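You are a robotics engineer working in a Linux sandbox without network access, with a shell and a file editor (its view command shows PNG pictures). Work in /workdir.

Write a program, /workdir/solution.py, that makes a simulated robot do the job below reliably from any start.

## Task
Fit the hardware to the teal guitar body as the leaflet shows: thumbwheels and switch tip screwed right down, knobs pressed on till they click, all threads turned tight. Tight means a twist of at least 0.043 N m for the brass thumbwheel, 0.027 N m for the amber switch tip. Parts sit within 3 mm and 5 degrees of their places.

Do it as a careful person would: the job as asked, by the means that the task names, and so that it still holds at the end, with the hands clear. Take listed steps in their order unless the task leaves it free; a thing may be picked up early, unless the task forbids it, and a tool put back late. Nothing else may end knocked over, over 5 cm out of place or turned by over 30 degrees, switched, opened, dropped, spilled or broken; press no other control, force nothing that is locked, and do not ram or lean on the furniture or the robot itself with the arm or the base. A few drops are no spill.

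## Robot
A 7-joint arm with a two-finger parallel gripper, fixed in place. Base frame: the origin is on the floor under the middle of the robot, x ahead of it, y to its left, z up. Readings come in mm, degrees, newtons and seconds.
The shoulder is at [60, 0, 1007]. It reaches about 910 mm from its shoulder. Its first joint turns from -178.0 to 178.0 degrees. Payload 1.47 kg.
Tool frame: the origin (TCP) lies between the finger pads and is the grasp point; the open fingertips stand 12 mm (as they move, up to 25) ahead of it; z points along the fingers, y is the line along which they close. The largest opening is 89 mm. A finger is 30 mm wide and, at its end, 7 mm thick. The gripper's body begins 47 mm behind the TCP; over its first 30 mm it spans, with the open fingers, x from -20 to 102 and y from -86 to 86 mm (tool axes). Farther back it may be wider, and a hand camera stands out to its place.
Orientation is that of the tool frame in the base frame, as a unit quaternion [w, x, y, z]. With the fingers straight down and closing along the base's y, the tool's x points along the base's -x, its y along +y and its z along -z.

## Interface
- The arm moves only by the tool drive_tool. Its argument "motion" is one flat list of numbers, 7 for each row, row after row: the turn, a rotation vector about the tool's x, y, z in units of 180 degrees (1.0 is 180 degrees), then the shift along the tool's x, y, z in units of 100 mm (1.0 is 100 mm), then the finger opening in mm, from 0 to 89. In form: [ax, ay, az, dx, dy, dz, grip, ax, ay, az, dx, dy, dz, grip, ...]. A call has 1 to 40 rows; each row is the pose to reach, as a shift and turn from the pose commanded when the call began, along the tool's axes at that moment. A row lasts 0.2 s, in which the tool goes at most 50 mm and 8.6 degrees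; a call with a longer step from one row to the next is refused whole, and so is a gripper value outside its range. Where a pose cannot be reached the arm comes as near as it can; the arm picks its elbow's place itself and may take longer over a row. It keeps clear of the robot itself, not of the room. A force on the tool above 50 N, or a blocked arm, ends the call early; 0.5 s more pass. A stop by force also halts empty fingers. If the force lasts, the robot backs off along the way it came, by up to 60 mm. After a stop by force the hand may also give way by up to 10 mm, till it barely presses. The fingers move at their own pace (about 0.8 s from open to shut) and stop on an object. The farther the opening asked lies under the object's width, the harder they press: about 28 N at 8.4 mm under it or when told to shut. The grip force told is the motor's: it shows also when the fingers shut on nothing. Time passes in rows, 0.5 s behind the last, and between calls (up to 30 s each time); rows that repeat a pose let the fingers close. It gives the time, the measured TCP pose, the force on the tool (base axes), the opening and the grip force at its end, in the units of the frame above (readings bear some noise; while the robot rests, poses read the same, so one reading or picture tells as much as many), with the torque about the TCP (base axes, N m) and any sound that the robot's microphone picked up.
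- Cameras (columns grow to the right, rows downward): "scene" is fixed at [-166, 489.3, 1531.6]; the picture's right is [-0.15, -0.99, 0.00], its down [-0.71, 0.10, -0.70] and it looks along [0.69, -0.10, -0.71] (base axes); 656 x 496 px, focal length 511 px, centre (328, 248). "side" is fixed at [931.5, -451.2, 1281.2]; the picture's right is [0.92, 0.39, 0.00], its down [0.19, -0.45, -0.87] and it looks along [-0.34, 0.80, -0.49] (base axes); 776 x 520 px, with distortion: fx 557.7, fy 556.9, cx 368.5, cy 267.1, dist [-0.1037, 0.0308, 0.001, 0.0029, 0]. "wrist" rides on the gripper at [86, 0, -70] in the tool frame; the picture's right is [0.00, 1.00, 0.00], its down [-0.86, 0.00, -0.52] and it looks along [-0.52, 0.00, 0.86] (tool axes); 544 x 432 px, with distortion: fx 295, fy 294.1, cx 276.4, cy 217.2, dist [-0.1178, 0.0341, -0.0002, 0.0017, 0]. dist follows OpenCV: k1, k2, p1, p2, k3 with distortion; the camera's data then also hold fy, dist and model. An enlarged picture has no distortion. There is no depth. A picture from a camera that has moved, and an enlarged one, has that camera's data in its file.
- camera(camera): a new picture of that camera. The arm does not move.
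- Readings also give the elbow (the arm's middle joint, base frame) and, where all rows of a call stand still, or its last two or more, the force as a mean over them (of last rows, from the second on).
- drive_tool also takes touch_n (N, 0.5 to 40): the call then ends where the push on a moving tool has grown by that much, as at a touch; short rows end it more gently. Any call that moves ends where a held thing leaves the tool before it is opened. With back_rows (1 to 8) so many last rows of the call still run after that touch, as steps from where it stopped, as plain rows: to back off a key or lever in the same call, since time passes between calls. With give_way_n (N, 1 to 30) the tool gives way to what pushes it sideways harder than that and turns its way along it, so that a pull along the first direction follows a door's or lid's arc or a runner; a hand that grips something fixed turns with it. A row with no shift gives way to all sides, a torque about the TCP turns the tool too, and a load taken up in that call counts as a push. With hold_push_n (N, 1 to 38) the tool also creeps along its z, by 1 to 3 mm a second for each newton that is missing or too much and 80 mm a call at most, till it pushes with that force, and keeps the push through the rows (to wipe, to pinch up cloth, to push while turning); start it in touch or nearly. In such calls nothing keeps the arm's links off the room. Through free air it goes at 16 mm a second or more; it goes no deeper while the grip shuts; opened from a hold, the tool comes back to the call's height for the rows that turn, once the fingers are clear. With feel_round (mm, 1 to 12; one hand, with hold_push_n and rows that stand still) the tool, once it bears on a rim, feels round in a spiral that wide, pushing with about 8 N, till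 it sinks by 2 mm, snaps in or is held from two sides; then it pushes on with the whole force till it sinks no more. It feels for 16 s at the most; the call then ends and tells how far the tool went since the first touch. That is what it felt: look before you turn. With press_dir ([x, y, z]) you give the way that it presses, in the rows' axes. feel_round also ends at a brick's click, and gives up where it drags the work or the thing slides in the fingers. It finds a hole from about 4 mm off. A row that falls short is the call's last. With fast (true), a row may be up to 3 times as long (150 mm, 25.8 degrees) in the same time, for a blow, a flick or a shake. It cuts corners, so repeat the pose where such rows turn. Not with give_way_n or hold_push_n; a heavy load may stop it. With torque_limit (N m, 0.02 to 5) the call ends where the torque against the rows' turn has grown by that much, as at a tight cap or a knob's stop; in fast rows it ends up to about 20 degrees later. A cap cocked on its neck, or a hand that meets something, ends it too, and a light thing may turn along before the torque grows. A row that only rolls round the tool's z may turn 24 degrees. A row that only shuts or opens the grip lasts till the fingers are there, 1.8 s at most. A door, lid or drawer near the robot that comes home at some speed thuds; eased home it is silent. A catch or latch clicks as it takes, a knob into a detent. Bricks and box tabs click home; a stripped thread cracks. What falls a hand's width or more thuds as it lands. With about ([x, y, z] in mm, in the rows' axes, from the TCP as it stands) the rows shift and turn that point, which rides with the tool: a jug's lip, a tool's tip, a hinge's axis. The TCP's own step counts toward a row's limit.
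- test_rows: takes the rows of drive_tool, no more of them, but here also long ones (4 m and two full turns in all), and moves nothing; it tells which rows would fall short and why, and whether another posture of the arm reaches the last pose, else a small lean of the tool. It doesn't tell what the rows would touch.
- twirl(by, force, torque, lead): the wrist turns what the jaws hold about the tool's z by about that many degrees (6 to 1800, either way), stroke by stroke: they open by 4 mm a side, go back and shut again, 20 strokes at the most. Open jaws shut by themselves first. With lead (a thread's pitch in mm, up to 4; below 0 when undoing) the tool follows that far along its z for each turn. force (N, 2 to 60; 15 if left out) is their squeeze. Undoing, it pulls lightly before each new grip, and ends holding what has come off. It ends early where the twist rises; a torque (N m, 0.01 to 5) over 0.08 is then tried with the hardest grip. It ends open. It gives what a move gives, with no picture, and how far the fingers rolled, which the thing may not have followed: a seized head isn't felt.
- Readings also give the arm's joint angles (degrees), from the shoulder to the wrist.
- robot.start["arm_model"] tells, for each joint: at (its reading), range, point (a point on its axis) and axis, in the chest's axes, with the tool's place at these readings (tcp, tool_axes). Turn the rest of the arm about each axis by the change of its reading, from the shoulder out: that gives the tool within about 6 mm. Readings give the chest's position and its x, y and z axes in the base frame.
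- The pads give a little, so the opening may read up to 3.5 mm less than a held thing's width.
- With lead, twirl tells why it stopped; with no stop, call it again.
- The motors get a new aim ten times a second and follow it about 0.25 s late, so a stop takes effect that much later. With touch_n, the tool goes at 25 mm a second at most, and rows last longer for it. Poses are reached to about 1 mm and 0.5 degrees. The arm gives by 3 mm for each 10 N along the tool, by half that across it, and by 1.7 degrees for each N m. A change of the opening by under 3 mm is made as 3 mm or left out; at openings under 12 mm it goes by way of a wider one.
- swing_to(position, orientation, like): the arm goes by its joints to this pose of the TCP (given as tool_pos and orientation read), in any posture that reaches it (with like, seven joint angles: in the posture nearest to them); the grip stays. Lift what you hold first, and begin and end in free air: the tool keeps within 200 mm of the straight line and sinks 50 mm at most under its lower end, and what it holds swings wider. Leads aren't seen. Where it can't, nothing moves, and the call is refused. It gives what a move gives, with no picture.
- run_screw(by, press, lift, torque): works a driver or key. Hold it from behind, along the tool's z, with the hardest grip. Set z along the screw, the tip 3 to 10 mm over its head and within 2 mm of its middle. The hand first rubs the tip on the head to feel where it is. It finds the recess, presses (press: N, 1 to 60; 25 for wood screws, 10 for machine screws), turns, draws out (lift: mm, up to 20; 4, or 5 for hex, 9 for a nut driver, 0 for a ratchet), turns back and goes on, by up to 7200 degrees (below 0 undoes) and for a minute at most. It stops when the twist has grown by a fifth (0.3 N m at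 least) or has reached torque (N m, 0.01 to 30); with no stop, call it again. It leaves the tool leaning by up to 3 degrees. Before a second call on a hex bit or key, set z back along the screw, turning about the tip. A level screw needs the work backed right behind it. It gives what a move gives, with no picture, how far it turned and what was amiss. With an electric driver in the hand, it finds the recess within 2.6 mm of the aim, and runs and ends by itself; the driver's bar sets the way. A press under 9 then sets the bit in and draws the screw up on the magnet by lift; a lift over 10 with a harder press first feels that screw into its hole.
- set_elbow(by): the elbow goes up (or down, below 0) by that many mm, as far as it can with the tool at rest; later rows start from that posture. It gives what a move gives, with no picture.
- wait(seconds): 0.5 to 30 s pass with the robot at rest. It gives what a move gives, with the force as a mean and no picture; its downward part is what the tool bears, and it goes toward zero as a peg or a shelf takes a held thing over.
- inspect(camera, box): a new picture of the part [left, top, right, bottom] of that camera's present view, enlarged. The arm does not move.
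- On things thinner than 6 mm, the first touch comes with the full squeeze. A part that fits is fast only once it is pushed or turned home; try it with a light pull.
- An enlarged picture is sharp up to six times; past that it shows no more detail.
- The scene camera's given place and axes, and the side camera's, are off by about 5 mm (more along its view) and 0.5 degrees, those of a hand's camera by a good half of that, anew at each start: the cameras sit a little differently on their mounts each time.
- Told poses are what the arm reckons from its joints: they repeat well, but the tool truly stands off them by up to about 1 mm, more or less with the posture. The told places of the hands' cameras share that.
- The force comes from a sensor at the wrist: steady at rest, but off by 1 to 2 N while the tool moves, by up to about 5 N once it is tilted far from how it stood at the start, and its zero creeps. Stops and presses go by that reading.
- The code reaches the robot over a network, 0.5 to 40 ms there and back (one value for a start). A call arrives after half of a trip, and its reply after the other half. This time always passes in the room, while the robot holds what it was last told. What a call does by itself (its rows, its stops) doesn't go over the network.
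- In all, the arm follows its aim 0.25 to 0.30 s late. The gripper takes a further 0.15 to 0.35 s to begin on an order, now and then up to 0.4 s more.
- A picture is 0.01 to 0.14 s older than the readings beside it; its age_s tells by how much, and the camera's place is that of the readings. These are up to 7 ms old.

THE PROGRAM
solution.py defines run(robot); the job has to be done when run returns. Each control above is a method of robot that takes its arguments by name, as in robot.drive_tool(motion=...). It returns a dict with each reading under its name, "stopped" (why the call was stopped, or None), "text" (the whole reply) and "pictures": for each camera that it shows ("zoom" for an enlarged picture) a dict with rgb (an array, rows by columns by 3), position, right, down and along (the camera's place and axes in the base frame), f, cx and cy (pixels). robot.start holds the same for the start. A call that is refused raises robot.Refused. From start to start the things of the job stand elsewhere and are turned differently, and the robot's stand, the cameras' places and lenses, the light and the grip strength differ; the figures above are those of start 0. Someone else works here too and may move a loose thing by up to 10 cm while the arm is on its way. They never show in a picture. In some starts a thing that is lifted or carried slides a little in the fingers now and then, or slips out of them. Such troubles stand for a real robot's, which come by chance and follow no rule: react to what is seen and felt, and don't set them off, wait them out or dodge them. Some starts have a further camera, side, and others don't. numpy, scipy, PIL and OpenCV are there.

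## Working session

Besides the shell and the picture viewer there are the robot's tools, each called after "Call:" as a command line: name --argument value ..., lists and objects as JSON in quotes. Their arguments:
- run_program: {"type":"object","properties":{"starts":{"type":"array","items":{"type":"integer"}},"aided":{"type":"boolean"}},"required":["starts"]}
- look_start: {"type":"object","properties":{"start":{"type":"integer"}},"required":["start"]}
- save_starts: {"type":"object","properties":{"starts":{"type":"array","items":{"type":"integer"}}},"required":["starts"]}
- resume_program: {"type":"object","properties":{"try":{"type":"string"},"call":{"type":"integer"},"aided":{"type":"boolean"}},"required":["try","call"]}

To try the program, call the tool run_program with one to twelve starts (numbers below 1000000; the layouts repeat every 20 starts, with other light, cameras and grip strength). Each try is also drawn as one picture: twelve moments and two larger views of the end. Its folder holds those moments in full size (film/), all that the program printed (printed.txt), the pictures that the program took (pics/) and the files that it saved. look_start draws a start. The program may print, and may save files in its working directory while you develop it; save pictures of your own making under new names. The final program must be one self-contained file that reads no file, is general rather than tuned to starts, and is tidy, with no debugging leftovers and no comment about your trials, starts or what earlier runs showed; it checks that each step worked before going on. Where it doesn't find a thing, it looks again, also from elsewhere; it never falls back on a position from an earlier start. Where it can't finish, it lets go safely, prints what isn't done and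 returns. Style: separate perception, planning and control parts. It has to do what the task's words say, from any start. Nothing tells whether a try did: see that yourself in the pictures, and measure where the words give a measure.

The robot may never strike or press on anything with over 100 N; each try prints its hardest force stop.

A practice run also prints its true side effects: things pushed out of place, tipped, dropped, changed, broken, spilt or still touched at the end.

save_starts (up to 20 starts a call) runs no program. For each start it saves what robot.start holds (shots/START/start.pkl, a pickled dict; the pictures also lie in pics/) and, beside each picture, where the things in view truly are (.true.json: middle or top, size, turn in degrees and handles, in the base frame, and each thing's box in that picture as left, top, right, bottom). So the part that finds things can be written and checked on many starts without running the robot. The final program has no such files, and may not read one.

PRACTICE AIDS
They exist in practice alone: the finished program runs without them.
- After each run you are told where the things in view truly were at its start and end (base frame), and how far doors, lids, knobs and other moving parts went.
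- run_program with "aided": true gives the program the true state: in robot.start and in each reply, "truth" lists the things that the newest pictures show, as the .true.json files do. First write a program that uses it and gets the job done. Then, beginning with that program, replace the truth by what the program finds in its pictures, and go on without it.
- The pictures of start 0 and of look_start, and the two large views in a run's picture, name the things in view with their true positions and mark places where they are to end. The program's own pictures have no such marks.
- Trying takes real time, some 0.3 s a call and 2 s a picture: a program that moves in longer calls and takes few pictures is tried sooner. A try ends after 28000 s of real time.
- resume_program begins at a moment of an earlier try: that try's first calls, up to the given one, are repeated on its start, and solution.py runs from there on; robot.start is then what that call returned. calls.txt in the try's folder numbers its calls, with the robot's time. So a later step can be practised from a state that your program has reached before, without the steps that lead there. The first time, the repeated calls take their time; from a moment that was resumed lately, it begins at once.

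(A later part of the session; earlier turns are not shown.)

```bash
cd /workdir && wc -l src/*.py dev/*.py && cat src/a_geometry.py
```

```text
   429 src/a_geometry.py
   536 src/b_perception.py
   269 src/c_planning.py
   116 src/d_control.py
     6 dev/a.py
    78 dev/base.py
    35 dev/e0.py
    25 dev/e1.py
    19 dev/e2.py
    55 dev/e3.py
    33 dev/e4.py
    11 dev/e5.py
    33 dev/g1.py
    57 dev/g2.py
    92 dev/geo.py
    41 dev/harness.py
    15 dev/k.py
    22 dev/lib.py
    13 dev/mont.py
    25 dev/s1.py
    20 dev/s2.py
    18 dev/t1.py
    14 dev/t10.py
    18 dev/t11.py
    12 dev/t12.py
    19 dev/t13.py
    18 dev/t14.py
    10 dev/t15.py
    13 dev/t16.py
     6 dev/t17.py
    16 dev/t18.py
    31 dev/t19.py
    15 dev/t2.py
    12 dev/t20.py
     7 dev/t21.py
    14 dev/t22.py
    16 dev/t23.py
    22 dev/t3.py
    12 dev/t4.py
    47 dev/t5.py
    38 dev/t6.py
    12 dev/t7.py
     7 dev/t8.py
    21 dev/t9.py
    13 dev/tile.py
    21 dev/tr.py
    28 dev/vis0.py
  2390 total
"""Fits the hardware to the guitar body in the order of the leaflet.

Lengths are in mm, angles in degrees, and poses are 4 x 4 matrices in the base
frame. The file has five parts: geometry, perception, planning, control, the job.
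"""
import itertools
from dataclasses import dataclass, field
from functools import cached_property, lru_cache

import cv2
import numpy as np
from scipy.ndimage import gaussian_filter1d
from scipy.spatial import ConvexHull
from scipy.spatial.transform import Rotation


# =============================================================================
# Geometry: poses, and the shapes of the guitar, its hardware and the hand
# =============================================================================

def shift(x=0.0, y=0.0, z=0.0):
    pose = np.eye(4)
    pose[:3, 3] = x, y, z
    return pose


def turn(x=0.0, y=0.0, z=0.0):
    """The pose that turns by this rotation vector."""
    pose = np.eye(4)
    pose[:3, :3] = Rotation.from_rotvec([x, y, z], degrees=True).as_matrix()
    return pose


def step_pose(step):
    """The pose for six numbers: a shift, then a rotation vector."""
    return shift(*step[:3]) @ turn(*step[3:])


def pose_step(pose):
    return np.r_[pose[:3, 3], Rotation.from_matrix(pose[:3, :3]).as_rotvec(degrees=True)]


def inverse(pose):
    back = np.eye(4)
    back[:3, :3] = pose[:3, :3].T
    back[:3, 3] = -pose[:3, :3].T @ pose[:3, 3]
    return back


def raised(pose, height):
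    return shift(z=height) @ pose


def apply(pose, points):
    return np.asarray(points, float) @ pose[:3, :3].T + pose[:3, 3]


def unit(vectors):
    return vectors / (np.linalg.norm(vectors, axis=-1, keepdims=True) + 1e-12)


def wrap(angle, period=360.0):
    return (angle + period / 2) % period - period / 2


def heading(vector):
    return float(np.degrees(np.arctan2(vector[1], vector[0])))


def tilt(pose):
    """The angle between the pose's z axis and straight up."""
    return float(np.degrees(np.arccos(np.clip(pose[2, 2], -1, 1))))


def box_corners(*ranges):
    return np.array(list(itertools.product(*ranges)), float)


def circle_points(radius, z, centre=(0, 0), count=48):
    angle = np.linspace(0, 2 * np.pi, count, endpoint=False)
    return np.c_[centre[0] + radius * np.cos(angle), centre[1] + radius * np.sin(angle),
                 np.full(count, float(z))]


def rectangle_points(half_x, half_y, z, centre=(0, 0)):
    signs = np.array([(-1, -1), (1, -1), (1, 1), (-1, 1)])
    return np.c_[signs * (half_x, half_y) + centre, np.full(4, float(z))]


def turned_points(profile, centre=(0, 0)):
    """Points of the solid that a profile of (radius, z) pairs sweeps about z."""
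    return np.vstack([circle_points(radius, z, centre, 40) for radius, z in profile])


def resample(corners, spacing, least=12):
    """Evenly spaced points of a closed polygon, with its direction at each."""
    sides = np.roll(corners, -1, axis=0) - corners
    lengths = np.linalg.norm(sides, axis=1)
    ends = np.cumsum(lengths)
    count = max(least, int(ends[-1] / spacing))
    along = (np.arange(count) + 0.5) * ends[-1] / count
    side = np.searchsorted(ends, along)
    directions = unit(sides[side])
    return corners[side] + directions * (along - ends[side] + lengths[side])[:, None], directions


class Solid:
    """The convex hull of some points."""

    def __init__(self, points):
        hull = ConvexHull(points)
        self.points = hull.points[hull.vertices]
        self.planes = np.unique(np.round(hull.equations, 5), axis=0)
        self.centre = (self.points.min(0) + self.points.max(0)) / 2
        self.radius = np.linalg.norm(self.points - self.centre, axis=1).max()

    def contains(self, points):
        return (points @ self.planes[:, :3].T + self.planes[:, 3]).max(1) < 0.1

    def silhouette(self, eye, spacing):
        along = unit(self.centre - eye)
        across = unit(np.cross(along, np.eye(3)[np.argmin(abs(along))]))
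        rays = self.points - eye
        flat = np.c_[rays @ across, rays @ np.cross(along, across)] / (rays @ along)[:, None]
        order = cv2.convexHull((flat * 1000).astype(np.float32), returnPoints=False)
        return resample(self.points[order.ravel()], spacing)

    def hides(self, points, eye, margin):
        """Which points the solid, grown by the margin, hides from the eye."""
        rays = eye - points
        miss = np.linalg.norm(np.cross(self.centre - points, unit(rays)), axis=1)
        hidden = miss < self.radius + 2 * abs(margin)
        if hidden.any():
            height = points[hidden] @ self.planes[:, :3].T + self.planes[:, 3] - margin
            slope = rays[hidden] @ self.planes[:, :3].T
            cross = -height / np.where(abs(slope) < 1e-9, 1e-9, slope)
            enter = np.where(slope <= -1e-9, cross, 0).max(1).clip(0)
            hidden[hidden] = enter < np.where(slope > -1e-9, cross, 1).min(1).clip(None, 1)
        return hidden


class Shape:
    """A rigid thing as it shows in pictures: creases, and solids with silhouettes."""

    def __init__(self, creases=(), rounded=(), solids=(), spacing=1.5):
        samples = [resample(np.asarray(crease, float), spacing) for crease in creases]
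        self.points = np.vstack([s[0] for s in samples] + [np.zeros((0, 3))])
        self.directions = np.vstack([s[1] for s in samples] + [np.zeros((0, 3))])
        self.rounded = [Solid(points) for points in rounded]
        self.solids = self.rounded + [Solid(points) for points in solids]
        self.spacing = spacing
        points = np.vstack([self.points] + [solid.points for solid in self.solids])
        self.low, self.high = points.min(0), points.max(0)
        self.middle = (self.low + self.high) / 2

    def hides(self, points, eye, margin):
        hidden = np.zeros(len(points), bool)
        for solid in self.solids:
            hidden |= solid.hides(points, eye, margin)
        return hidden

    def bounds(self, margin=0.0):
        """The corners of the box round the shape."""
        return box_corners(*zip(self.low - margin, self.high + margin))

    @cached_property
    def underside(self):
        """Points spread over the face on which the shape stands."""
        points = box_corners(*[np.linspace(-half, half, int(half) + 1) for half in self.high[:2] - 0.1], (2,))
        return points[np.any([solid.contains(points) for solid in self.solids], axis=0)] * (1, 1, 0)

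    @cached_property
    def core(self):
        """Points well inside the solids."""
        return np.vstack([(s.centre + 0.6 * (s.points - s.centre))[::1 + len(s.points) // 40]
                          for s in self.solids if s.radius > 8])

    def contour(self, eye):
        """The edge points seen from the eye, and the edges' directions there."""
        outlines = [solid.silhouette(eye, self.spacing) for solid in self.rounded]
        points = np.vstack([self.points] + [o[0] for o in outlines])
        directions = np.vstack([self.directions] + [o[1] for o in outlines])
        seen = ~self.hides(points, eye, -0.15)
        return points[seen], directions[seen]


def box_creases(half_x, half_y, height):
    return [rectangle_points(half_x, half_y, z) for z in (0, height)]


def bar_shape(half_x, half_y, height, holes, hole_radius, studs=()):
    creases = box_creases(half_x, half_y, height)
    creases += [circle_points(hole_radius, height, (0, y)) for y in holes]
    block = box_corners((-half_x, half_x), (-half_y, half_y), (0, height))
    return Shape(creases, rounded=studs, solids=[block])


def pickup_shape():
    ball = 2 * unit(box_corners(*[np.linspace(-1, 1, 6)] * 3))
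    cover = (box_corners((-17, 17), (-33, 33), (2, 24))[:, None] + ball).reshape(-1, 3)
    poles = [circle_points(2.4, 26.3, (x, y)) for x in (-9, 9) for y in range(-25, 26, 10)]
    return Shape(poles, rounded=[cover])


def ring_shape():
    walls = [box_corners((s * 19.75, s * 23.5), (-46, 46), (0, 7.4)) for s in (-1, 1)]
    walls += [box_corners((-23.5, 23.5), (s * 35.75, s * 46), (0, 7.4)) for s in (-1, 1)]
    return Shape(box_creases(23.4, 45.9, 7.4) + box_creases(19.75, 35.75, 7.4), solids=walls)


# The guitar's frame lies on its top, in the middle of the bridge pickup's cavity,
# with x toward the neck.
USUAL_TABLE = 740.0
BODY_HEIGHT = 42.0
BOARD_HEIGHT = 8.0
CAVITIES = ((0, 0), (85, 0))
BRIDGE_POSTS = ((-52, 37), (-52, -37))
TAIL_STUDS = ((-102, 41), (-102, -41))
POT_SHAFTS = ((-80, -105), (-130, -105))
SWITCH_POST = (-30, -105)
FLANK = [(-200, 0), (-199, 30), (-195, 62), (-188, 89), (-174, 115), (-151, 140), (-120, 158),
         (-90, 162), (-60, 159), (-30, 150), (2, 136), (34, 115), (47, 111), (61, 111),
         (76, 113), (138, 134), (155, 136)]
HORNS = [(184, 133), (214, 122), (227, 105), (221, 94), (188, 80), (166, 58), (166, 46),
         (184, 29), (184, -29), (164, -52), (170, -78), (186, -94), (190, -104), (186, -119),
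         (170, -133)]
OUTLINE = np.array([(x, y, 0) for x, y in FLANK + HORNS] + [(x, -y, 0) for x, y in FLANK[:0:-1]],
                   float)


def guitar_shape():
    creases, rounded, solids = [], [], []
    for centre in CAVITIES:
        creases.append(rectangle_points(19.85, 35.85, -1.2, centre))
        rims = [rectangle_points(19.85 + out, 35.85 + out, z, centre)
                for out, z in ((0, -16), (0, -1.2), (1.2, 0), (9, 0))]
        solids += [np.vstack([rim[[k - 1, k]] for rim in rims]) for k in range(4)]
    for centre in BRIDGE_POSTS:
        creases.append(circle_points(5, 4, centre))
        rounded.append(turned_points([(2, 4), (2, 23), (0.6, 24)], centre))
    for centre in TAIL_STUDS:
        creases += [circle_points(r, z, centre) for r, z in ((7, 3), (3.45, 19.4), (2, 21))]
        solids.append(turned_points([(3.45, 3), (3.45, 19.4), (2, 21)], centre))
    for centre in POT_SHAFTS:
        creases += [circle_points(r, z, centre) for r, z in ((4.5, 2.8), (3, 15.9), (2, 17))]
        solids.append(turned_points([(3, 3), (3, 15.9), (2, 17)], centre))
    creases += [circle_points(r, z, SWITCH_POST) for r, z in ((4.5, 2.8), (3, 8), (1, 18))]
    rounded.append(turned_points([(2, 8), (2, 16.7), (1, 18)], SWITCH_POST))
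    solids.append(turned_points([(3, 3), (3, 8)], SWITCH_POST))
    return Shape(creases, rounded, solids)


LEAFLET_ZONE = box_corners((-170, 280), (215, 400), (0, 240))
GUITAR = guitar_shape()
GUITAR_TOP = Shape([OUTLINE] + [rectangle_points(20.4, 36.4, 0, c) for c in CAVITIES], spacing=5.0)
BOARD = Shape([rectangle_points(80, 120, BOARD_HEIGHT)], spacing=5.0)


@dataclass(frozen=True)
class Hold:
    """Two parallel faces by which the fingers can take a part."""
    width: float            # from one face to the other
    length: float
    heights: tuple          # from where to where the faces reach over the part's underside
    lengthwise: bool = False    # the fingers close along the part's y, not along its x
    offset: float = 0.0     # from the part's middle, along the line of closing
    cost: float = 0.0


@dataclass(frozen=True, eq=False)
class Kind:
    """A kind of part. Its frame lies in the middle of its underside, with y along its length."""
    name: str
    colour: str
    shape: Shape
    holds: tuple
    entry: float            # how high over the guitar's top it meets its posts or its rim,
    rest: float             # how high it comes to rest when it is put on,
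    home: float             # and how high it ends
    round: bool = False
    rack: float = 0.0       # how high over the board it may be laid out, on a peg or rails
    twist: float = 0.0      # the twist in N m at which its thread is tight
    clicks: bool = False

    @property
    def spins(self):
        """The turns about its z axis that leave the part as it is."""
        return [turn(z=angle) for angle in range(0, 360, 15 if self.round else 180)]

    @property
    def rolls(self):
        return self.round and self.shape.high[2] > self.shape.high[0]

    @property
    def least_score(self):
        """How much of its outline has to show; less where its colour gives it away."""
        return 0.4 if self.colour == 'black' else 0.52

    def is_lying(self, pose):
        return self.rolls and tilt(pose) > 45


def pickup_kind(name, colour):
    holds = Hold(38, 66, (2, 24)), Hold(70, 34, (2, 24), lengthwise=True, cost=0.6)
    return Kind(name, colour, pickup_shape(), holds, entry=0, rest=-12, home=-12)


BLACK_PICKUP = pickup_kind('black pickup', 'black')
GOLD_PICKUP = pickup_kind('gold pickup', 'gold')
RING = Kind('pickup ring', 'grey', ring_shape(),
            (Hold(47, 92, (0, 7.4)), Hold(10.2, 24, (0, 7.4), True, offset=40.85, cost=2.0)),
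            entry=14.5, rest=0, home=0)
BRIDGE = Kind('bridge', 'grey',
              bar_shape(6.9, 43.9, 10.7, (-37, 37), 2.8,
                        [box_corners((-2, 2), (y - 3.8, y + 3.8), (10.7, 14.2))
                         for y in 10.4 * (np.arange(6) - 2.5)]),
              (Hold(14, 88, (0, 10.7)),), entry=24, rest=9, home=9)
TAILPIECE = Kind('tailpiece', 'grey', bar_shape(8.9, 50.9, 12.9, (-41, 41), 4.3),
                 (Hold(18, 102, (0, 12.9)),), entry=21, rest=3, home=3)
PLATE = Kind('control plate', 'grey', bar_shape(16, 70, 3, (-50, 0, 50), 5.25),
             (Hold(32, 140, (0, 3)),), entry=18, rest=0, home=0, rack=8)
WHEEL = Kind('thumbwheel', 'gold',
             Shape([circle_points(10, 5), circle_points(2.2, 5)],
                   [turned_points([(10, 0), (10, 5)])], spacing=1.0),
             (Hold(20, 2, (0, 5)),), entry=24, rest=7, home=4, round=True, rack=7, twist=0.043)
TIP = Kind('switch tip', 'amber',
           Shape([circle_points(2.9, 0)],
                 [turned_points([(6.2, 0), (6.2, 14.9), (4.8, 17), (3.1, 18.4), (0.1, 19)])], spacing=0.7),
           (Hold(12.4, 2, (0, 14)),), entry=18, rest=10.5, home=8, round=True, twist=0.027)
KNOB = Kind('knob', 'black',
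            Shape([], [turned_points([(9.9, 0), (10, 13), (9.1, 16.2), (5.9, 18.2), (0.1, 19.1)])],
                  spacing=1.0),
            (Hold(19.8, 2, (0, 14)),), entry=17, rest=5, home=3.5, round=True, clicks=True)
KINDS = PLATE, RING, BLACK_PICKUP, GOLD_PICKUP, BRIDGE, TAILPIECE, WHEEL, KNOB, TIP


@dataclass(frozen=True)
class Step:
    """A step of the leaflet: a part, and its place in the guitar's frame."""
    kind: Kind
    place: tuple
    yaw: float = 0.0

    def seat(self, height):
        return shift(*self.place, height) @ turn(z=self.yaw)


STEPS = [*(Step(WHEEL, post) for post in BRIDGE_POSTS),
         Step(BLACK_PICKUP, CAVITIES[0]), Step(GOLD_PICKUP, CAVITIES[1]),
         *(Step(RING, cavity) for cavity in CAVITIES),
         Step(BRIDGE, (BRIDGE_POSTS[0][0], 0)), Step(TAILPIECE, (TAIL_STUDS[0][0], 0)),
         Step(PLATE, POT_SHAFTS[0], 90), Step(TIP, SWITCH_POST),
         *(Step(KNOB, shaft) for shaft in POT_SHAFTS)]


def fingertip_reach(opening):
    """How far the fingertips stand ahead of the TCP; they swing on 55 mm links."""
    return float(np.sqrt(55 ** 2 - (opening / 2 - 9) ** 2) - 30)


HAND_BODY = [((-38, 38), (-52, 52), (-300, -47)), ((60, 104), (-22, 22), (-100, -55))]


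def finger_blocks(opening):
    """The fingers as boxes in the tool frame: pads, backs and links."""
    tip, half = fingertip_reach(opening), opening / 2
    return [block for s in (-1, 1) for block in (
        ((-15, 15), (s * half, s * (half + 7)), (tip - 42, tip)),
        ((-8, 8), (s * half, s * (half + 13)), (tip - 42, tip - 7)),
        ((-15, 15), (s * half, s * (half + 42)), (-90, tip - 40)))]


@lru_cache(maxsize=None)
def fingers_shape(opening):
    return Shape(solids=[box_corners(*block) for block in finger_blocks(opening)])


def surface_points(ranges, spacing):
    axes = [np.linspace(a, b, int(abs(b - a) / spacing) + 2) for a, b in ranges]
    points = box_corners(*axes)
    return points[np.any([np.isin(points[:, k], ranges[k]) for k in range(3)], axis=0)]


@lru_cache(maxsize=None)
def hand_points(opening):
    """Points all over the hand, closest together at the fingertips."""
    blocks = zip(finger_blocks(opening) + HAND_BODY, (4, 4, 12) * 2 + (20, 12))
    return np.vstack([surface_points(block, spacing) for block, spacing in blocks])


def fingertips_shape(opening):
    """The ends of the fingers' plates and pads; they serve to calibrate the hand's camera."""
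    def slab(half_x, ys, end):
        arc = [(half_x - 3 + 3 * np.cos(a), end - 3 + 3 * np.sin(a))
               for a in np.radians([0, 30, 60, 90])]
        return [(s * x, y, z) for x, z in arc + [(half_x, end - 17)] for y in ys for s in (-1, 1)]

    tip, half = fingertip_reach(opening), opening / 2
    finger = np.array(slab(15.2, (half + 2.1, half + 7.05), tip)
                      + slab(14.35, (half, half + 2.1), tip - 1.1))
    return Shape(rounded=[finger, finger * (1, -1, 1)], spacing=0.5)


class Relief:
    """How high things stand on the table, on a millimetre grid."""
    CORNER, SIZE = np.array([-500, -1000]), (2000, 1700)

    def __init__(self, table):
        self.heights = np.full(self.SIZE, table, np.float32)
        self.grown = {0: self.heights}

    def paint(self, outline, height):
        cv2.fillPoly(self.heights, [np.int32(np.round(outline[:, :2] - self.CORNER))], float(height))

    def add(self, solids):
        """Stands convex things on it, each given by its points."""
        for points in sorted(solids, key=lambda points: points[:, 2].max()):
            self.paint(cv2.convexHull(np.float32(points[:, :2]))[:, 0], points[:, 2].max())

    def under(self, points, margin=0):
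        """The greatest height within the margin of each point."""
        if margin not in self.grown:
            disc = cv2.getStructuringElement(cv2.MORPH_ELLIPSE, (2 * margin + 1,) * 2)
            self.grown[margin] = cv2.dilate(self.heights, disc)
        columns, rows = np.int32(np.round(points[:, :2] - self.CORNER)).T
        return self.grown[margin][rows.clip(0, self.SIZE[0] - 1), columns.clip(0, self.SIZE[1] - 1)]

    def clearance(self, points, margin):
        return float((points[:, 2] - self.under(points, margin)).min())
```

```bash
cd /workdir && cat src/b_perception.py
```

```text
# =============================================================================
# Perception
# =============================================================================

def edge_field(image, faint):
    """For each pixel, the doubled direction of its colour edge; near zero where there is none."""
    smooth = cv2.GaussianBlur(image, (0, 0), 0.8)
    across, down = (cv2.Sobel(smooth, cv2.CV_32F, *order, scale=1 / 8) for order in ((1, 0), (0, 1)))
    xx, yy, xy = (across * across).sum(2), (down * down).sum(2), (across * down).sum(2)
    return np.dstack([xx - yy, 2 * xy]) / (xx + yy + (2.5 * faint) ** 2)[:, :, None]


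def doubled(normals):
    return np.c_[normals[:, 0] ** 2 - normals[:, 1] ** 2, 2 * normals[:, 0] * normals[:, 1]]


class View:
    """An enlarged (so undistorted) picture and the camera that took it."""

    def __init__(self, picture, mount_error=None, blockers=()):
        self.image = np.asarray(picture['rgb'], np.float32)
        self.size = np.array(self.image.shape[1::-1])
        self.focal = float(picture['f'])
        self.centre = np.array([picture['cx'], picture['cy']]) - 0.5
        axes = np.array([picture['right'], picture['down'], picture['along']], float).T
        self.told = shift(*picture['position'])
        self.told[:3, :3] = Rotation.from_matrix(axes).as_matrix()
        self.pose = self.told if mount_error is None else self.told @ mount_error
        self.blockers = list(blockers)
        grain = cv2.Laplacian(self.image[:, :, 1], cv2.CV_32F)
        self.faint = 1.5 + 0.3 * float(np.median(abs(grain)))

    @property
    def eye(self):
        return self.pose[:3, 3]

    def pixels(self, local):
        """Pixels of points that are given in the camera's frame."""
        return self.focal * local[..., :2] / np.maximum(local[..., 2:], 1.0) + self.centre

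    def project(self, points):
        return self.pixels(apply(inverse(self.pose), points))

    def holds(self, pixels):
        return ((pixels > 4) & (pixels < self.size - 5)).all(-1)

    def cast(self, pixels, level):
        """Where the rays through the pixels meet a level plane."""
        rays = np.c_[(pixels - self.centre) / self.focal, np.ones(len(pixels))] @ self.pose[:3, :3].T
        return self.eye + rays * ((level - self.eye[2]) / np.minimum(rays[:, 2], -0.3))[:, None]

    def shows(self, points):
        """Which points lie in the picture, and behind none of its blockers."""
        pixels = self.project(points)
        seen = self.holds(pixels)
        for shape, pose in self.blockers:
            back = inverse(pose)
            seen[seen] = ~shape.hides(apply(back, points[seen]), apply(back, self.eye), 0.7)
        return seen

    def sample(self, pixels):
        pixels = pixels.astype(np.float32)
        return cv2.remap(self.image, pixels[..., 0], pixels[..., 1], cv2.INTER_LINEAR,
                         borderMode=cv2.BORDER_REPLICATE)

    @cached_property
    def edge_field(self):
        return edge_field(self.image, self.faint)

    def edge_offsets(self, pixels, normals, reach):
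        """How far along each normal the likeliest edge lies, and whether there is one."""
        steps = np.arange(-np.ceil(reach) - 3, np.ceil(reach) + 3.1, 0.5)
        line = pixels[:, None] + steps[:, None] * normals[:, None]
        sideways = (normals[:, ::-1] * (-1, 1))[:, None]
        strips = [self.sample(line + k * sideways) for k in (-1.5, -0.5, 0.5, 1.5)]
        profile = gaussian_filter1d(np.mean(strips, axis=0), 2.0, axis=1, order=1)
        slope = 2 * np.linalg.norm(profile, axis=2)
        askew = gaussian_filter1d(strips[3] - strips[0], 2.0, axis=1)
        aligned = np.linalg.norm(askew, axis=2) / 3 < 0.6 * slope
        peak = np.zeros_like(aligned)
        peak[:, 1:-1] = (slope[:, 1:-1] > slope[:, :-2]) & (slope[:, 1:-1] >= slope[:, 2:])
        peak &= aligned & (abs(steps) <= reach) & (slope > self.faint)
        merit = peak * np.sqrt(slope) * np.exp(-(steps / reach) ** 2)
        rows, best = np.arange(len(pixels)), merit.argmax(1).clip(1, len(steps) - 2)
        before, top, after = (slope[rows, best + k] for k in (-1, 0, 1))
        fine = 0.25 * (before - after) / np.minimum(before - 2 * top + after, -1e-6)
        return steps[best] + fine.clip(-0.25, 0.25), merit.max(1) > 0


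@dataclass
class Edges:
    """The edge points of a shape in one view, matched with the picture's edges."""
    view: View
    points: np.ndarray      # in the shape's frame
    normals: np.ndarray     # in the picture
    targets: np.ndarray     # pixels where the edges were found
    found: np.ndarray
    scale: float            # pixels for a mm
    seen: float             # the share of the contour that the view shows

    def misfit(self, pose):
        pixels = self.view.project(apply(pose, self.points))
        return ((self.targets - pixels) * self.normals).sum(1)

    def score(self, pose):
        """The share of the points that lie on an edge; those of rarer directions count more."""
        bins = np.int32(np.arctan2(*self.normals.T) % np.pi / np.pi * 5.99)
        hits = self.found & (abs(self.misfit(pose)) < 0.5 + 0.2 * self.scale)
        return np.average(hits, weights=(np.bincount(bins)[bins] + len(bins) / 10) ** -0.7)

    def slopes(self, pose):
        """How the edges move with a step of the shape, and with one of the camera."""
        to_camera = inverse(self.view.pose) @ pose
        local = apply(to_camera, self.points)
        depth = local[:, 2:]
        pull = self.view.focal / depth * np.c_[
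            self.normals, -(self.normals * local[:, :2] / depth).sum(1)]
        own = pull @ to_camera[:3, :3]
        return np.c_[own, np.radians(np.cross(self.points, own)),
                     -pull, -np.radians(np.cross(local, pull))]


def visible_edges(shape, pose, view):
    """The shape's edge points that the view shows, each matched with its own pixel."""
    points, directions = shape.contour(apply(inverse(pose), view.eye))
    seen = view.shows(apply(pose, points))
    if seen.sum() < 6:
        return None
    points, directions = points[seen], directions[seen]
    pixels = view.project(apply(pose, points))
    along = unit(view.project(apply(pose, points + 0.1 * directions)) - pixels)
    scale = view.focal / np.median(apply(inverse(view.pose) @ pose, points)[:, 2])
    return Edges(view, points, along[:, ::-1] * (-1, 1), pixels, seen[seen], scale, seen.mean())


def match_edges(edges, reach):
    """Matches each edge point with the likeliest edge within reach."""
    offsets, edges.found = edges.view.edge_offsets(edges.targets, edges.normals,
                                                   max(1.5, reach * edges.scale))
    edges.targets = edges.targets + offsets[:, None] * edges.normals
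    return edges


def match_shifted(edges, reach):
    """Matches the whole contour at once, at the shift in the picture that suits it best."""
    radius = reach * edges.scale
    stride = max(1.0, radius / 12)
    steps = np.arange(-12, 13) * stride
    shifts = np.array([s for s in itertools.product(steps, steps) if np.hypot(*s) <= radius])
    places = (edges.targets + shifts[:, None]).astype(np.float32)
    found = cv2.remap(cv2.GaussianBlur(edges.view.edge_field, (0, 0), stride),
                      places[..., 0], places[..., 1], cv2.INTER_LINEAR)
    merit = (found * doubled(edges.normals)).sum((1, 2))
    merit *= 1 - 0.15 * (shifts ** 2).sum(1) / radius ** 2
    edges.targets = edges.targets + shifts[merit.argmax()]
    return edges


@dataclass
class Fit:
    pose: np.ndarray
    score: float    # the share of the visible edge points that lie on an edge
    seen: float     # the share of the edge points that were visible, in the best view


def fit_shape(shape, guess, views, doubt, search=0.0, reaches=(1.5, 1.0, 0.6, 0.4), mount_doubt=None):
    """Moves the shape from the guess till its edges lie on those of the pictures.

    doubt tells how far off the guess may be, for a shift along and a turn about
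    each of the shape's axes. With mount_doubt the views' common mount error is
    fitted too, and the views' poses are updated.
    """
    pose, camera = guess, views[0].pose
    count = 6 if mount_doubt is None else 12
    stiffness = np.r_[doubt, mount_doubt or ()] ** -2.0
    rounds = [(match_shifted, search)] * bool(search) + [(match_edges, reach) for reach in reaches]
    for matcher, reach in rounds:
        visible = [visible_edges(shape, pose, view) for view in views]
        matches = [matcher(edges, reach) for edges in visible if edges]
        if not matches:
            return Fit(guess, 0.0, 0.0)
        for _ in range(4):
            strayed = np.r_[pose_step(inverse(guess) @ pose),
                            pose_step(inverse(camera) @ views[0].pose)][:count]
            normal, pull = np.diag(stiffness), -stiffness * strayed
            for match in matches:
                misfit, slopes = match.misfit(pose), match.slopes(pose)[:, :count]
                spread = max(0.4, reach * match.scale / 3)
                noise = 1.0 + 0.3 * match.scale
                weights = match.found / (1 + (misfit / spread) ** 2) / noise ** 2
                normal += slopes.T @ (slopes * weights[:, None])
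                pull += slopes.T @ (misfit * weights)
            step = np.linalg.solve(normal, pull)
            pose = pose @ step_pose(step[:6])
            if mount_doubt:
                for view in views:
                    view.pose = view.pose @ step_pose(step[6:])
    score = np.average([m.score(pose) for m in matches], weights=[m.seen for m in matches])
    return Fit(pose, float(score), max(m.seen for m in matches))


def level_grid(low, high, level, cell):
    """The points of a grid on a level plane, in rows along x."""
    xs, ys = (np.arange(low[k], high[k], cell) for k in (0, 1))
    return np.dstack([*np.meshgrid(xs, ys), np.full((len(ys), len(xs)), float(level))])


def on_level(eye, points, level):
    """Where the eye sees the points on a level plane."""
    return eye + (points - eye) * (level - eye[2]) / (points[..., 2:] - eye[2])


def peaks(merit, count, gap):
    """The indices of the highest points of a map, at least gap cells apart."""
    merit, found = merit.astype(np.float32), []
    while len(found) < count and merit.max() > 0:
        row, column = np.unravel_index(merit.argmax(), merit.shape)
        found.append((row, column))
        cv2.circle(merit, (int(column), int(row)), int(gap), 0, -1)
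    return found


def teal_bodies(views, level):
    """Rough poses at which the pictures show a teal patch like the guitar's top."""
    cell, half = 5, 55
    grid = level_grid((-400, -900), (1100, 900), level, cell)
    teal = np.zeros(grid.shape[:2], np.float32)
    for view in views:
        pixels = view.project(grid)
        red, green, blue = np.moveaxis(view.sample(pixels), -1, 0)
        hue = (np.minimum(green, 1.35 * blue) - red) / (green + red + 20)
        teal = np.maximum(teal, view.holds(pixels) * np.clip((hue - 0.02) / 0.08, 0, 1))
    yaws, merits = range(0, 360, 6), []
    for yaw in yaws:
        body = np.zeros((2 * half + 1,) * 2, np.float32)
        cv2.fillPoly(body, [np.int32(apply(turn(z=yaw), OUTLINE)[:, :2] / cell + half + 0.5)], 1)
        border = cv2.dilate(body, np.ones((13, 13))) - body
        merits.append(cv2.filter2D(teal, -1, (body - border / 2) / body.sum()))
    merits = np.array(merits)
    return [shift(*grid[at]) @ turn(z=yaws[merits[:, at[0], at[1]].argmax()])
            for at in peaks(merits.max(0) - 0.1, 3, 200 / cell)]


class EdgeMap:
    """A view laid onto a level plane, with a map of its edges for each of twelve directions."""
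    BORDER = 130

    def __init__(self, view, level, cell):
        corners = view.cast(box_corners((0, view.size[0]), (0, view.size[1])), level)
        self.view, self.level, self.cell = view, level, cell
        fine = level_grid(corners.min(0), corners.max(0), level, cell / 2)
        pixels = view.project(fine)
        colours = view.sample(pixels)
        edges = edge_field(colours, view.faint) * view.holds(pixels)[..., None]
        self.grid = fine[::2, ::2]
        self.colours = cv2.blur(colours, (7, 7))[::2, ::2]
        self.maps = []
        for angle in np.radians(np.arange(12) * 30):
            along = np.clip((edges @ np.float32([np.cos(angle), np.sin(angle)]) - 0.35) / 0.5, 0, 1)
            spread = cv2.GaussianBlur(cv2.dilate(along, np.ones((3, 3))), (0, 0), 0.8)
            self.maps.append(np.pad(spread[::2, ::2], self.BORDER))

    def covered(self, outlines):
        """Which cells lie within the outlines."""
        cells = np.zeros(self.grid.shape[:2], np.uint8)
        for outline in outlines:
            cv2.fillPoly(cells, [np.int32((outline[:, :2] - self.grid[0, 0, :2]) / self.cell)], 1)
        return cells > 0

    def merit(self, shape, pose, rows, columns, eye):
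        """How well the shape's contour lies on edges, with its middle at each of these cells."""
        points, directions = shape.contour(apply(inverse(pose), eye))
        every = max(1, len(points) // 90)
        start, end, middle = (on_level(eye, apply(pose, p[::every]), self.level)
                              for p in (points, points + 0.1 * directions, shape.middle[None]))
        along = end - start
        bins = np.round(np.degrees(np.arctan2(along[:, 0], -along[:, 1])) / 15).astype(int) % 12
        cells = np.round((start - middle)[:, :2] / self.cell).astype(int) + self.BORDER
        total = np.zeros((rows.stop - rows.start, columns.stop - columns.start), np.float32)
        for (x, y), k in zip(cells, bins):
            total += self.maps[k][rows.start + y:rows.stop + y, columns.start + x:columns.stop + x]
        return total / len(cells)

    def scan(self, shape, poses, count, gap, tiles=1, allowed=True):
        """The places where the shape, in one of these poses shifted sideways, matches best.

        With several tiles, each sees the shape from the camera's own direction.
        """
        merits = np.zeros((len(poses), *self.grid.shape[:2]), np.float32)
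        cuts = [np.linspace(0, size, tiles + 1).astype(int) for size in self.grid.shape[:2]]
        for row, column in itertools.product(range(tiles), repeat=2):
            rows, columns = slice(*cuts[0][row:row + 2]), slice(*cuts[1][column:column + 2])
            middle = self.grid[rows, columns].mean((0, 1)) if tiles > 1 else self.view.eye
            eye = self.view.eye - middle * (1, 1, 0)
            for merit, pose in zip(merits, poses):
                merit[rows, columns] = self.merit(shape, pose, rows, columns, eye)
        found = []
        for row, column in peaks(merits.max(0) * allowed - 0.3, count, gap / self.cell):
            pose = poses[merits[:, row, column].argmax()]
            middle = apply(pose, shape.middle)
            found.append(shift(*on_level(self.view.eye, self.grid[row, column], middle[2]) - middle) @ pose)
        return found


def find_guitar(view, level):
    """The best fit of the guitar's outline and cavities to an overview."""
    poses = [shift(z=level) @ turn(z=yaw) for yaw in range(0, 360, 2)]
    fits = [fit_shape(GUITAR_TOP, pose, [view], (8, 8, 15, 0.1, 0.1, 3), reaches=(8, 5, 3, 2))
            for pose in EdgeMap(view, level, 4.0).scan(GUITAR_TOP, poses, 3, 20)]
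    return max(fits, key=lambda fit: fit.score, default=None)


def find_board(views, level):
    """The pose of the board that the views show, or None."""
    poses = [shift(z=level) @ turn(z=yaw) for yaw in range(0, 180, 2)]
    guesses = [guess for view in views
               for guess in EdgeMap(view, level + BOARD_HEIGHT, 3.0).scan(BOARD, poses, 2, 20)]
    fits = [fit_shape(BOARD, guess, views, (5, 5, 0.3, 0.1, 0.1, 2), reaches=(5, 3, 2, 1))
            for guess in guesses]
    best = max(fits, key=lambda fit: fit.score, default=None)
    return best.pose if best and best.score > 0.45 else None


def has_colour(colour, rgb):
    """Glare turns gold white, so all that is not black passes for gold."""
    grey = rgb.min(-1) > 0.46 * rgb.max(-1)
    black = grey & (rgb.max(-1) < 165)
    return {'grey': grey, 'black': black, 'gold': ~black,
            'amber': rgb[..., 2] < 0.36 * rgb[..., 0]}[colour]


def shows_colour(kind, pose, views):
    """Whether the part has its colour in the view where it glares least."""
    points = apply(pose, kind.shape.core)
    shown = [(view, points[view.shows(points)]) for view in views]
    colours = [np.median(view.sample(view.project(seen)[None])[0], axis=0)
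               for view, seen in shown if len(seen) > len(points) / 3]
    if kind.colour == 'grey':
        return any(has_colour('grey', rgb) for rgb in colours)
    return bool(colours) and has_colour(kind.colour, min(colours, key=np.sum))


def footprint(shape, pose):
    """The outline of the shape from above."""
    points = np.vstack([solid.points for solid in shape.solids] or [shape.points])
    return cv2.convexHull(np.float32(apply(pose, points)[:, :2]))[:, 0]


@dataclass(eq=False)
class Thing:
    kind: Kind
    pose: np.ndarray
    score: float = 1.0

    @property
    def middle(self):
        return apply(self.pose, self.kind.shape.middle)

    @property
    def merit(self):
        """A small round outline lies on edges by chance more easily."""
        return self.score - 0.2 * self.kind.round

    def overlaps(self, other):
        outlines = [footprint(thing.kind.shape, thing.pose) for thing in (self, other)]
        return cv2.intersectConvexConvex(*outlines)[0] > 0.3 * min(map(cv2.contourArea, outlines))


def resting_poses(kind, level):
    """The ways in which a part can lie on a level surface."""
    size = kind.shape.high - kind.shape.low
    if not kind.round:
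        yaws = np.linspace(0, 180, int(size[1] / 2.3), endpoint=False)
        return [shift(z=level) @ turn(z=yaw) for yaw in yaws]
    lying = [shift(z=level + size[0] / 2) @ turn(z=yaw) @ turn(x=90) for yaw in range(0, 360, 24)]
    return [shift(z=level)] + (lying if kind.rolls else [])


def supporting_plane(points, relief, spot):
    """The plane (normal and offset) in which the points rest on the relief, weighed down at the spot."""
    support = np.c_[points[:, :2], relief.under(points)]
    planes = np.array([[0, 0, 1, -support[:, 2].max()]])
    if np.ptp(support[:, 2]) > 0:
        hull = ConvexHull(np.vstack([support, support.mean(0) - (0, 0, 200)])).equations
        planes = np.vstack([planes, hull[hull[:, 2] > 0.5]])
    return planes[((planes[:, :2] @ spot[:2] + planes[:, 3]) / planes[:, 2]).argmax()]


def settled_poses(kind, guess, relief, eye):
    """The poses in which the part could rest on the relief, and look as at the guess from the eye."""
    shape, seen = kind.shape, apply(guess, kind.shape.middle)
    stance = shift(z=shape.high[0]) @ turn(x=90) if kind.is_lying(guess) else np.eye(4)
    centre, ray, poses = apply(stance, shape.middle), seen - eye, []
    for lean in ((0, 0, 0), (6, 0, 0), (-6, 0, 0), (0, 6, 0), (0, -6, 0)):
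        frame = shift(*seen) @ turn(z=heading(guess[:3, 0])) @ shift(*-centre)
        for _ in range(3):
            spot = apply(frame, centre * (1, 1, 0) + lean)
            points = spot[None] if kind.round else apply(frame, shape.underside)
            plane = supporting_plane(points, relief, spot)
            normal = plane[:3]
            side = unit(np.cross(normal, guess[:3, 0]))
            frame = shift(*eye + ray * (centre[2] - plane[3] - normal @ eye) / (normal @ ray))
            frame[:3, :3] = np.c_[np.cross(side, normal), side, normal]
            frame = frame @ shift(*-centre)
        if all(abs(pose_step(inverse(pose) @ frame @ stance)).max() > 2.5 for pose in poses):
            poses.append(frame @ stance)
    return poses


def fit_part(kind, guess, views, relief, rack):
    """Fits a part near the guess, in each way in which it could rest there."""
    shape, eye = kind.shape, views[-1].eye
    if kind.rolls:
        stances = resting_poses(kind, 0)
        guesses = [shift(*apply(guess, shape.middle) - apply(pose, shape.middle)) @ pose for pose in stances]
    else:
        guesses = [guess @ shift(y=slide) for slide in ((0,) if kind.round else (0, -10, 10))]
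    starts = [pose for guess in guesses for pose in settled_poses(kind, guess, relief, eye)]
    if rack:
        middle = on_level(eye, apply(guess, shape.middle), rack + shape.middle[2])
        starts.insert(0, shift(*middle[:2], rack) @ turn(z=heading(guess[:3, 0])))
    best = Fit(guess, 0.0, 0.0)
    for start in starts:
        spin = 0.01 if kind.round else 4
        doubt = ((4, 0.3, 4, 1.5, 12, spin) if kind.is_lying(start) else
                 (4, 4, 0.2, 0.05, 0.05, spin) if tilt(start) < 1 else (4, 4, 1.5, 3, 3, spin))
        fit = fit_shape(shape, start, views, doubt, 6.0, (2.0, 1.3, 0.8, 0.5))
        if fit.score > best.score + 0.02:
            best = fit
        if best.score > 0.9 and not kind.is_lying(start):
            break
    return best


SCAN_HEIGHT = 12.0


class Bench:
    """What is known of the guitar, the boards and the parts."""
    SURE = 0.66

    def __init__(self, guitar):
        self.guitar = guitar
        self.leaflet = apply(guitar, LEAFLET_ZONE)
        self.boards = []
        self.loose = []
        self.fitted = {}            # for each step, its part's pose in the guitar's frame
        self.refuted = []           # sightings that a closer look did not bear out

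    @property
    def table(self):
        return self.guitar[2, 3] - BODY_HEIGHT

    def relief(self, loose=()):
        """The boards, the guitar with all that is fitted to it, and these loose parts."""
        relief = Relief(self.table)
        relief.add([apply(board, BOARD.points) for board in self.boards] + [self.leaflet])
        relief.paint(apply(self.guitar, OUTLINE), self.guitar[2, 3])
        for cavity in CAVITIES:
            relief.paint(apply(self.guitar, rectangle_points(19, 35, 0, cavity)),
                         self.guitar[2, 3] + BLACK_PICKUP.home)
        posts = [apply(self.guitar, solid.points) for solid in GUITAR.solids if solid.centre[2] > 0]
        relief.add(posts + [apply(thing.pose, solid.points) for thing in self.mounted() + list(loose)
                            for solid in thing.kind.shape.solids])
        return relief

    def mounted(self):
        return [Thing(step.kind, self.guitar @ pose) for step, pose in self.fitted.items()]

    def best(self, kind):
        """The most promising loose part of a kind, or None."""
        return max((thing for thing in self.loose if thing.kind is kind),
                   key=lambda thing: thing.score, default=None)

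    def lacks(self, kind):
        needed = sum(step.kind is kind and step not in self.fitted for step in STEPS)
        return sum(thing.kind is kind and thing.score > self.SURE for thing in self.loose) < needed

    def measure(self, kind, guess, views, relief):
        """The part near the guess, or None if its edges or its colour are not there."""
        racked = kind.rack and guess[2, 3] < self.guitar[2, 3] - 10
        fit = fit_part(kind, guess, views, relief, racked and self.table + BOARD_HEIGHT + kind.rack)
        score = fit.score - 0.3 * max(0.0, 0.9 - fit.seen)
        good = score > kind.least_score and shows_colour(kind, fit.pose, views)
        return Thing(kind, fit.pose, score) if good else None

    def add(self, thing):
        """Keeps the better one where two sightings overlap."""
        rivals = [other for other in self.loose if other.overlaps(thing)]
        if all(thing.merit > other.merit for other in rivals):
            self.loose = [other for other in self.loose if other not in rivals] + [thing]

    def update(self, views):
        """Forgets the parts that have left their places in the views, and adds new ones."""
        self.loose = [thing for thing in self.loose if not self.is_gone(thing, views)]
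        relief = self.relief()
        for view, on_guitar in itertools.product(views, (False, True)):
            kinds = list(filter(self.lacks, KINDS))
            level = self.guitar[2, 3] if on_guitar else self.table + BOARD_HEIGHT / 2
            edges = EdgeMap(view, level + SCAN_HEIGHT, 1.5) if kinds else None
            for kind in filter(self.lacks, kinds):
                for guess in self.guesses(kind, edges, on_guitar):
                    if self.is_news(Thing(kind, guess), views):
                        thing = self.measure(kind, guess, views, relief)
                        if thing:
                            self.add(thing)

    def is_gone(self, thing, views):
        fit = fit_shape(thing.kind.shape, thing.pose, views, (2, 2, 1, 1, 1, 2), search=4)
        return fit.seen > 0.8 and (fit.score < thing.kind.least_score - 0.1
                                   or not shows_colour(thing.kind, fit.pose, views))

    def known(self):
        return self.mounted() + [thing for thing in self.loose if thing.score > self.SURE]

    def is_news(self, sighting, views):
        known = self.known() + [thing for thing in self.refuted if thing.kind is sighting.kind]
        return not any(sighting.overlaps(thing) for thing in known) and (
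            sighting.kind is RING or shows_colour(sighting.kind, sighting.pose, views))

    def guesses(self, kind, edges, on_guitar):
        """Poses at which the map may show a part of this kind, on the guitar or beside it."""
        region = edges.view.holds(edges.view.project(edges.grid))
        region &= edges.covered([apply(self.guitar, OUTLINE)]) == on_guitar
        region &= ~edges.covered([footprint(thing.kind.shape, thing.pose) for thing in self.known()])
        if kind.colour != 'grey':
            region &= has_colour(kind.colour, edges.colours)
        if not region.any():
            return []
        poses = resting_poses(kind, edges.level - SCAN_HEIGHT)
        if kind.rack and not on_guitar:
            poses += resting_poses(kind, self.table + BOARD_HEIGHT + kind.rack)
        tiles = 3 if kind.round or kind.shape.high[2] > 20 else 1
        return edges.scan(kind.shape, poses, 4, max(12, kind.shape.high[1] / 2), tiles, region)
```

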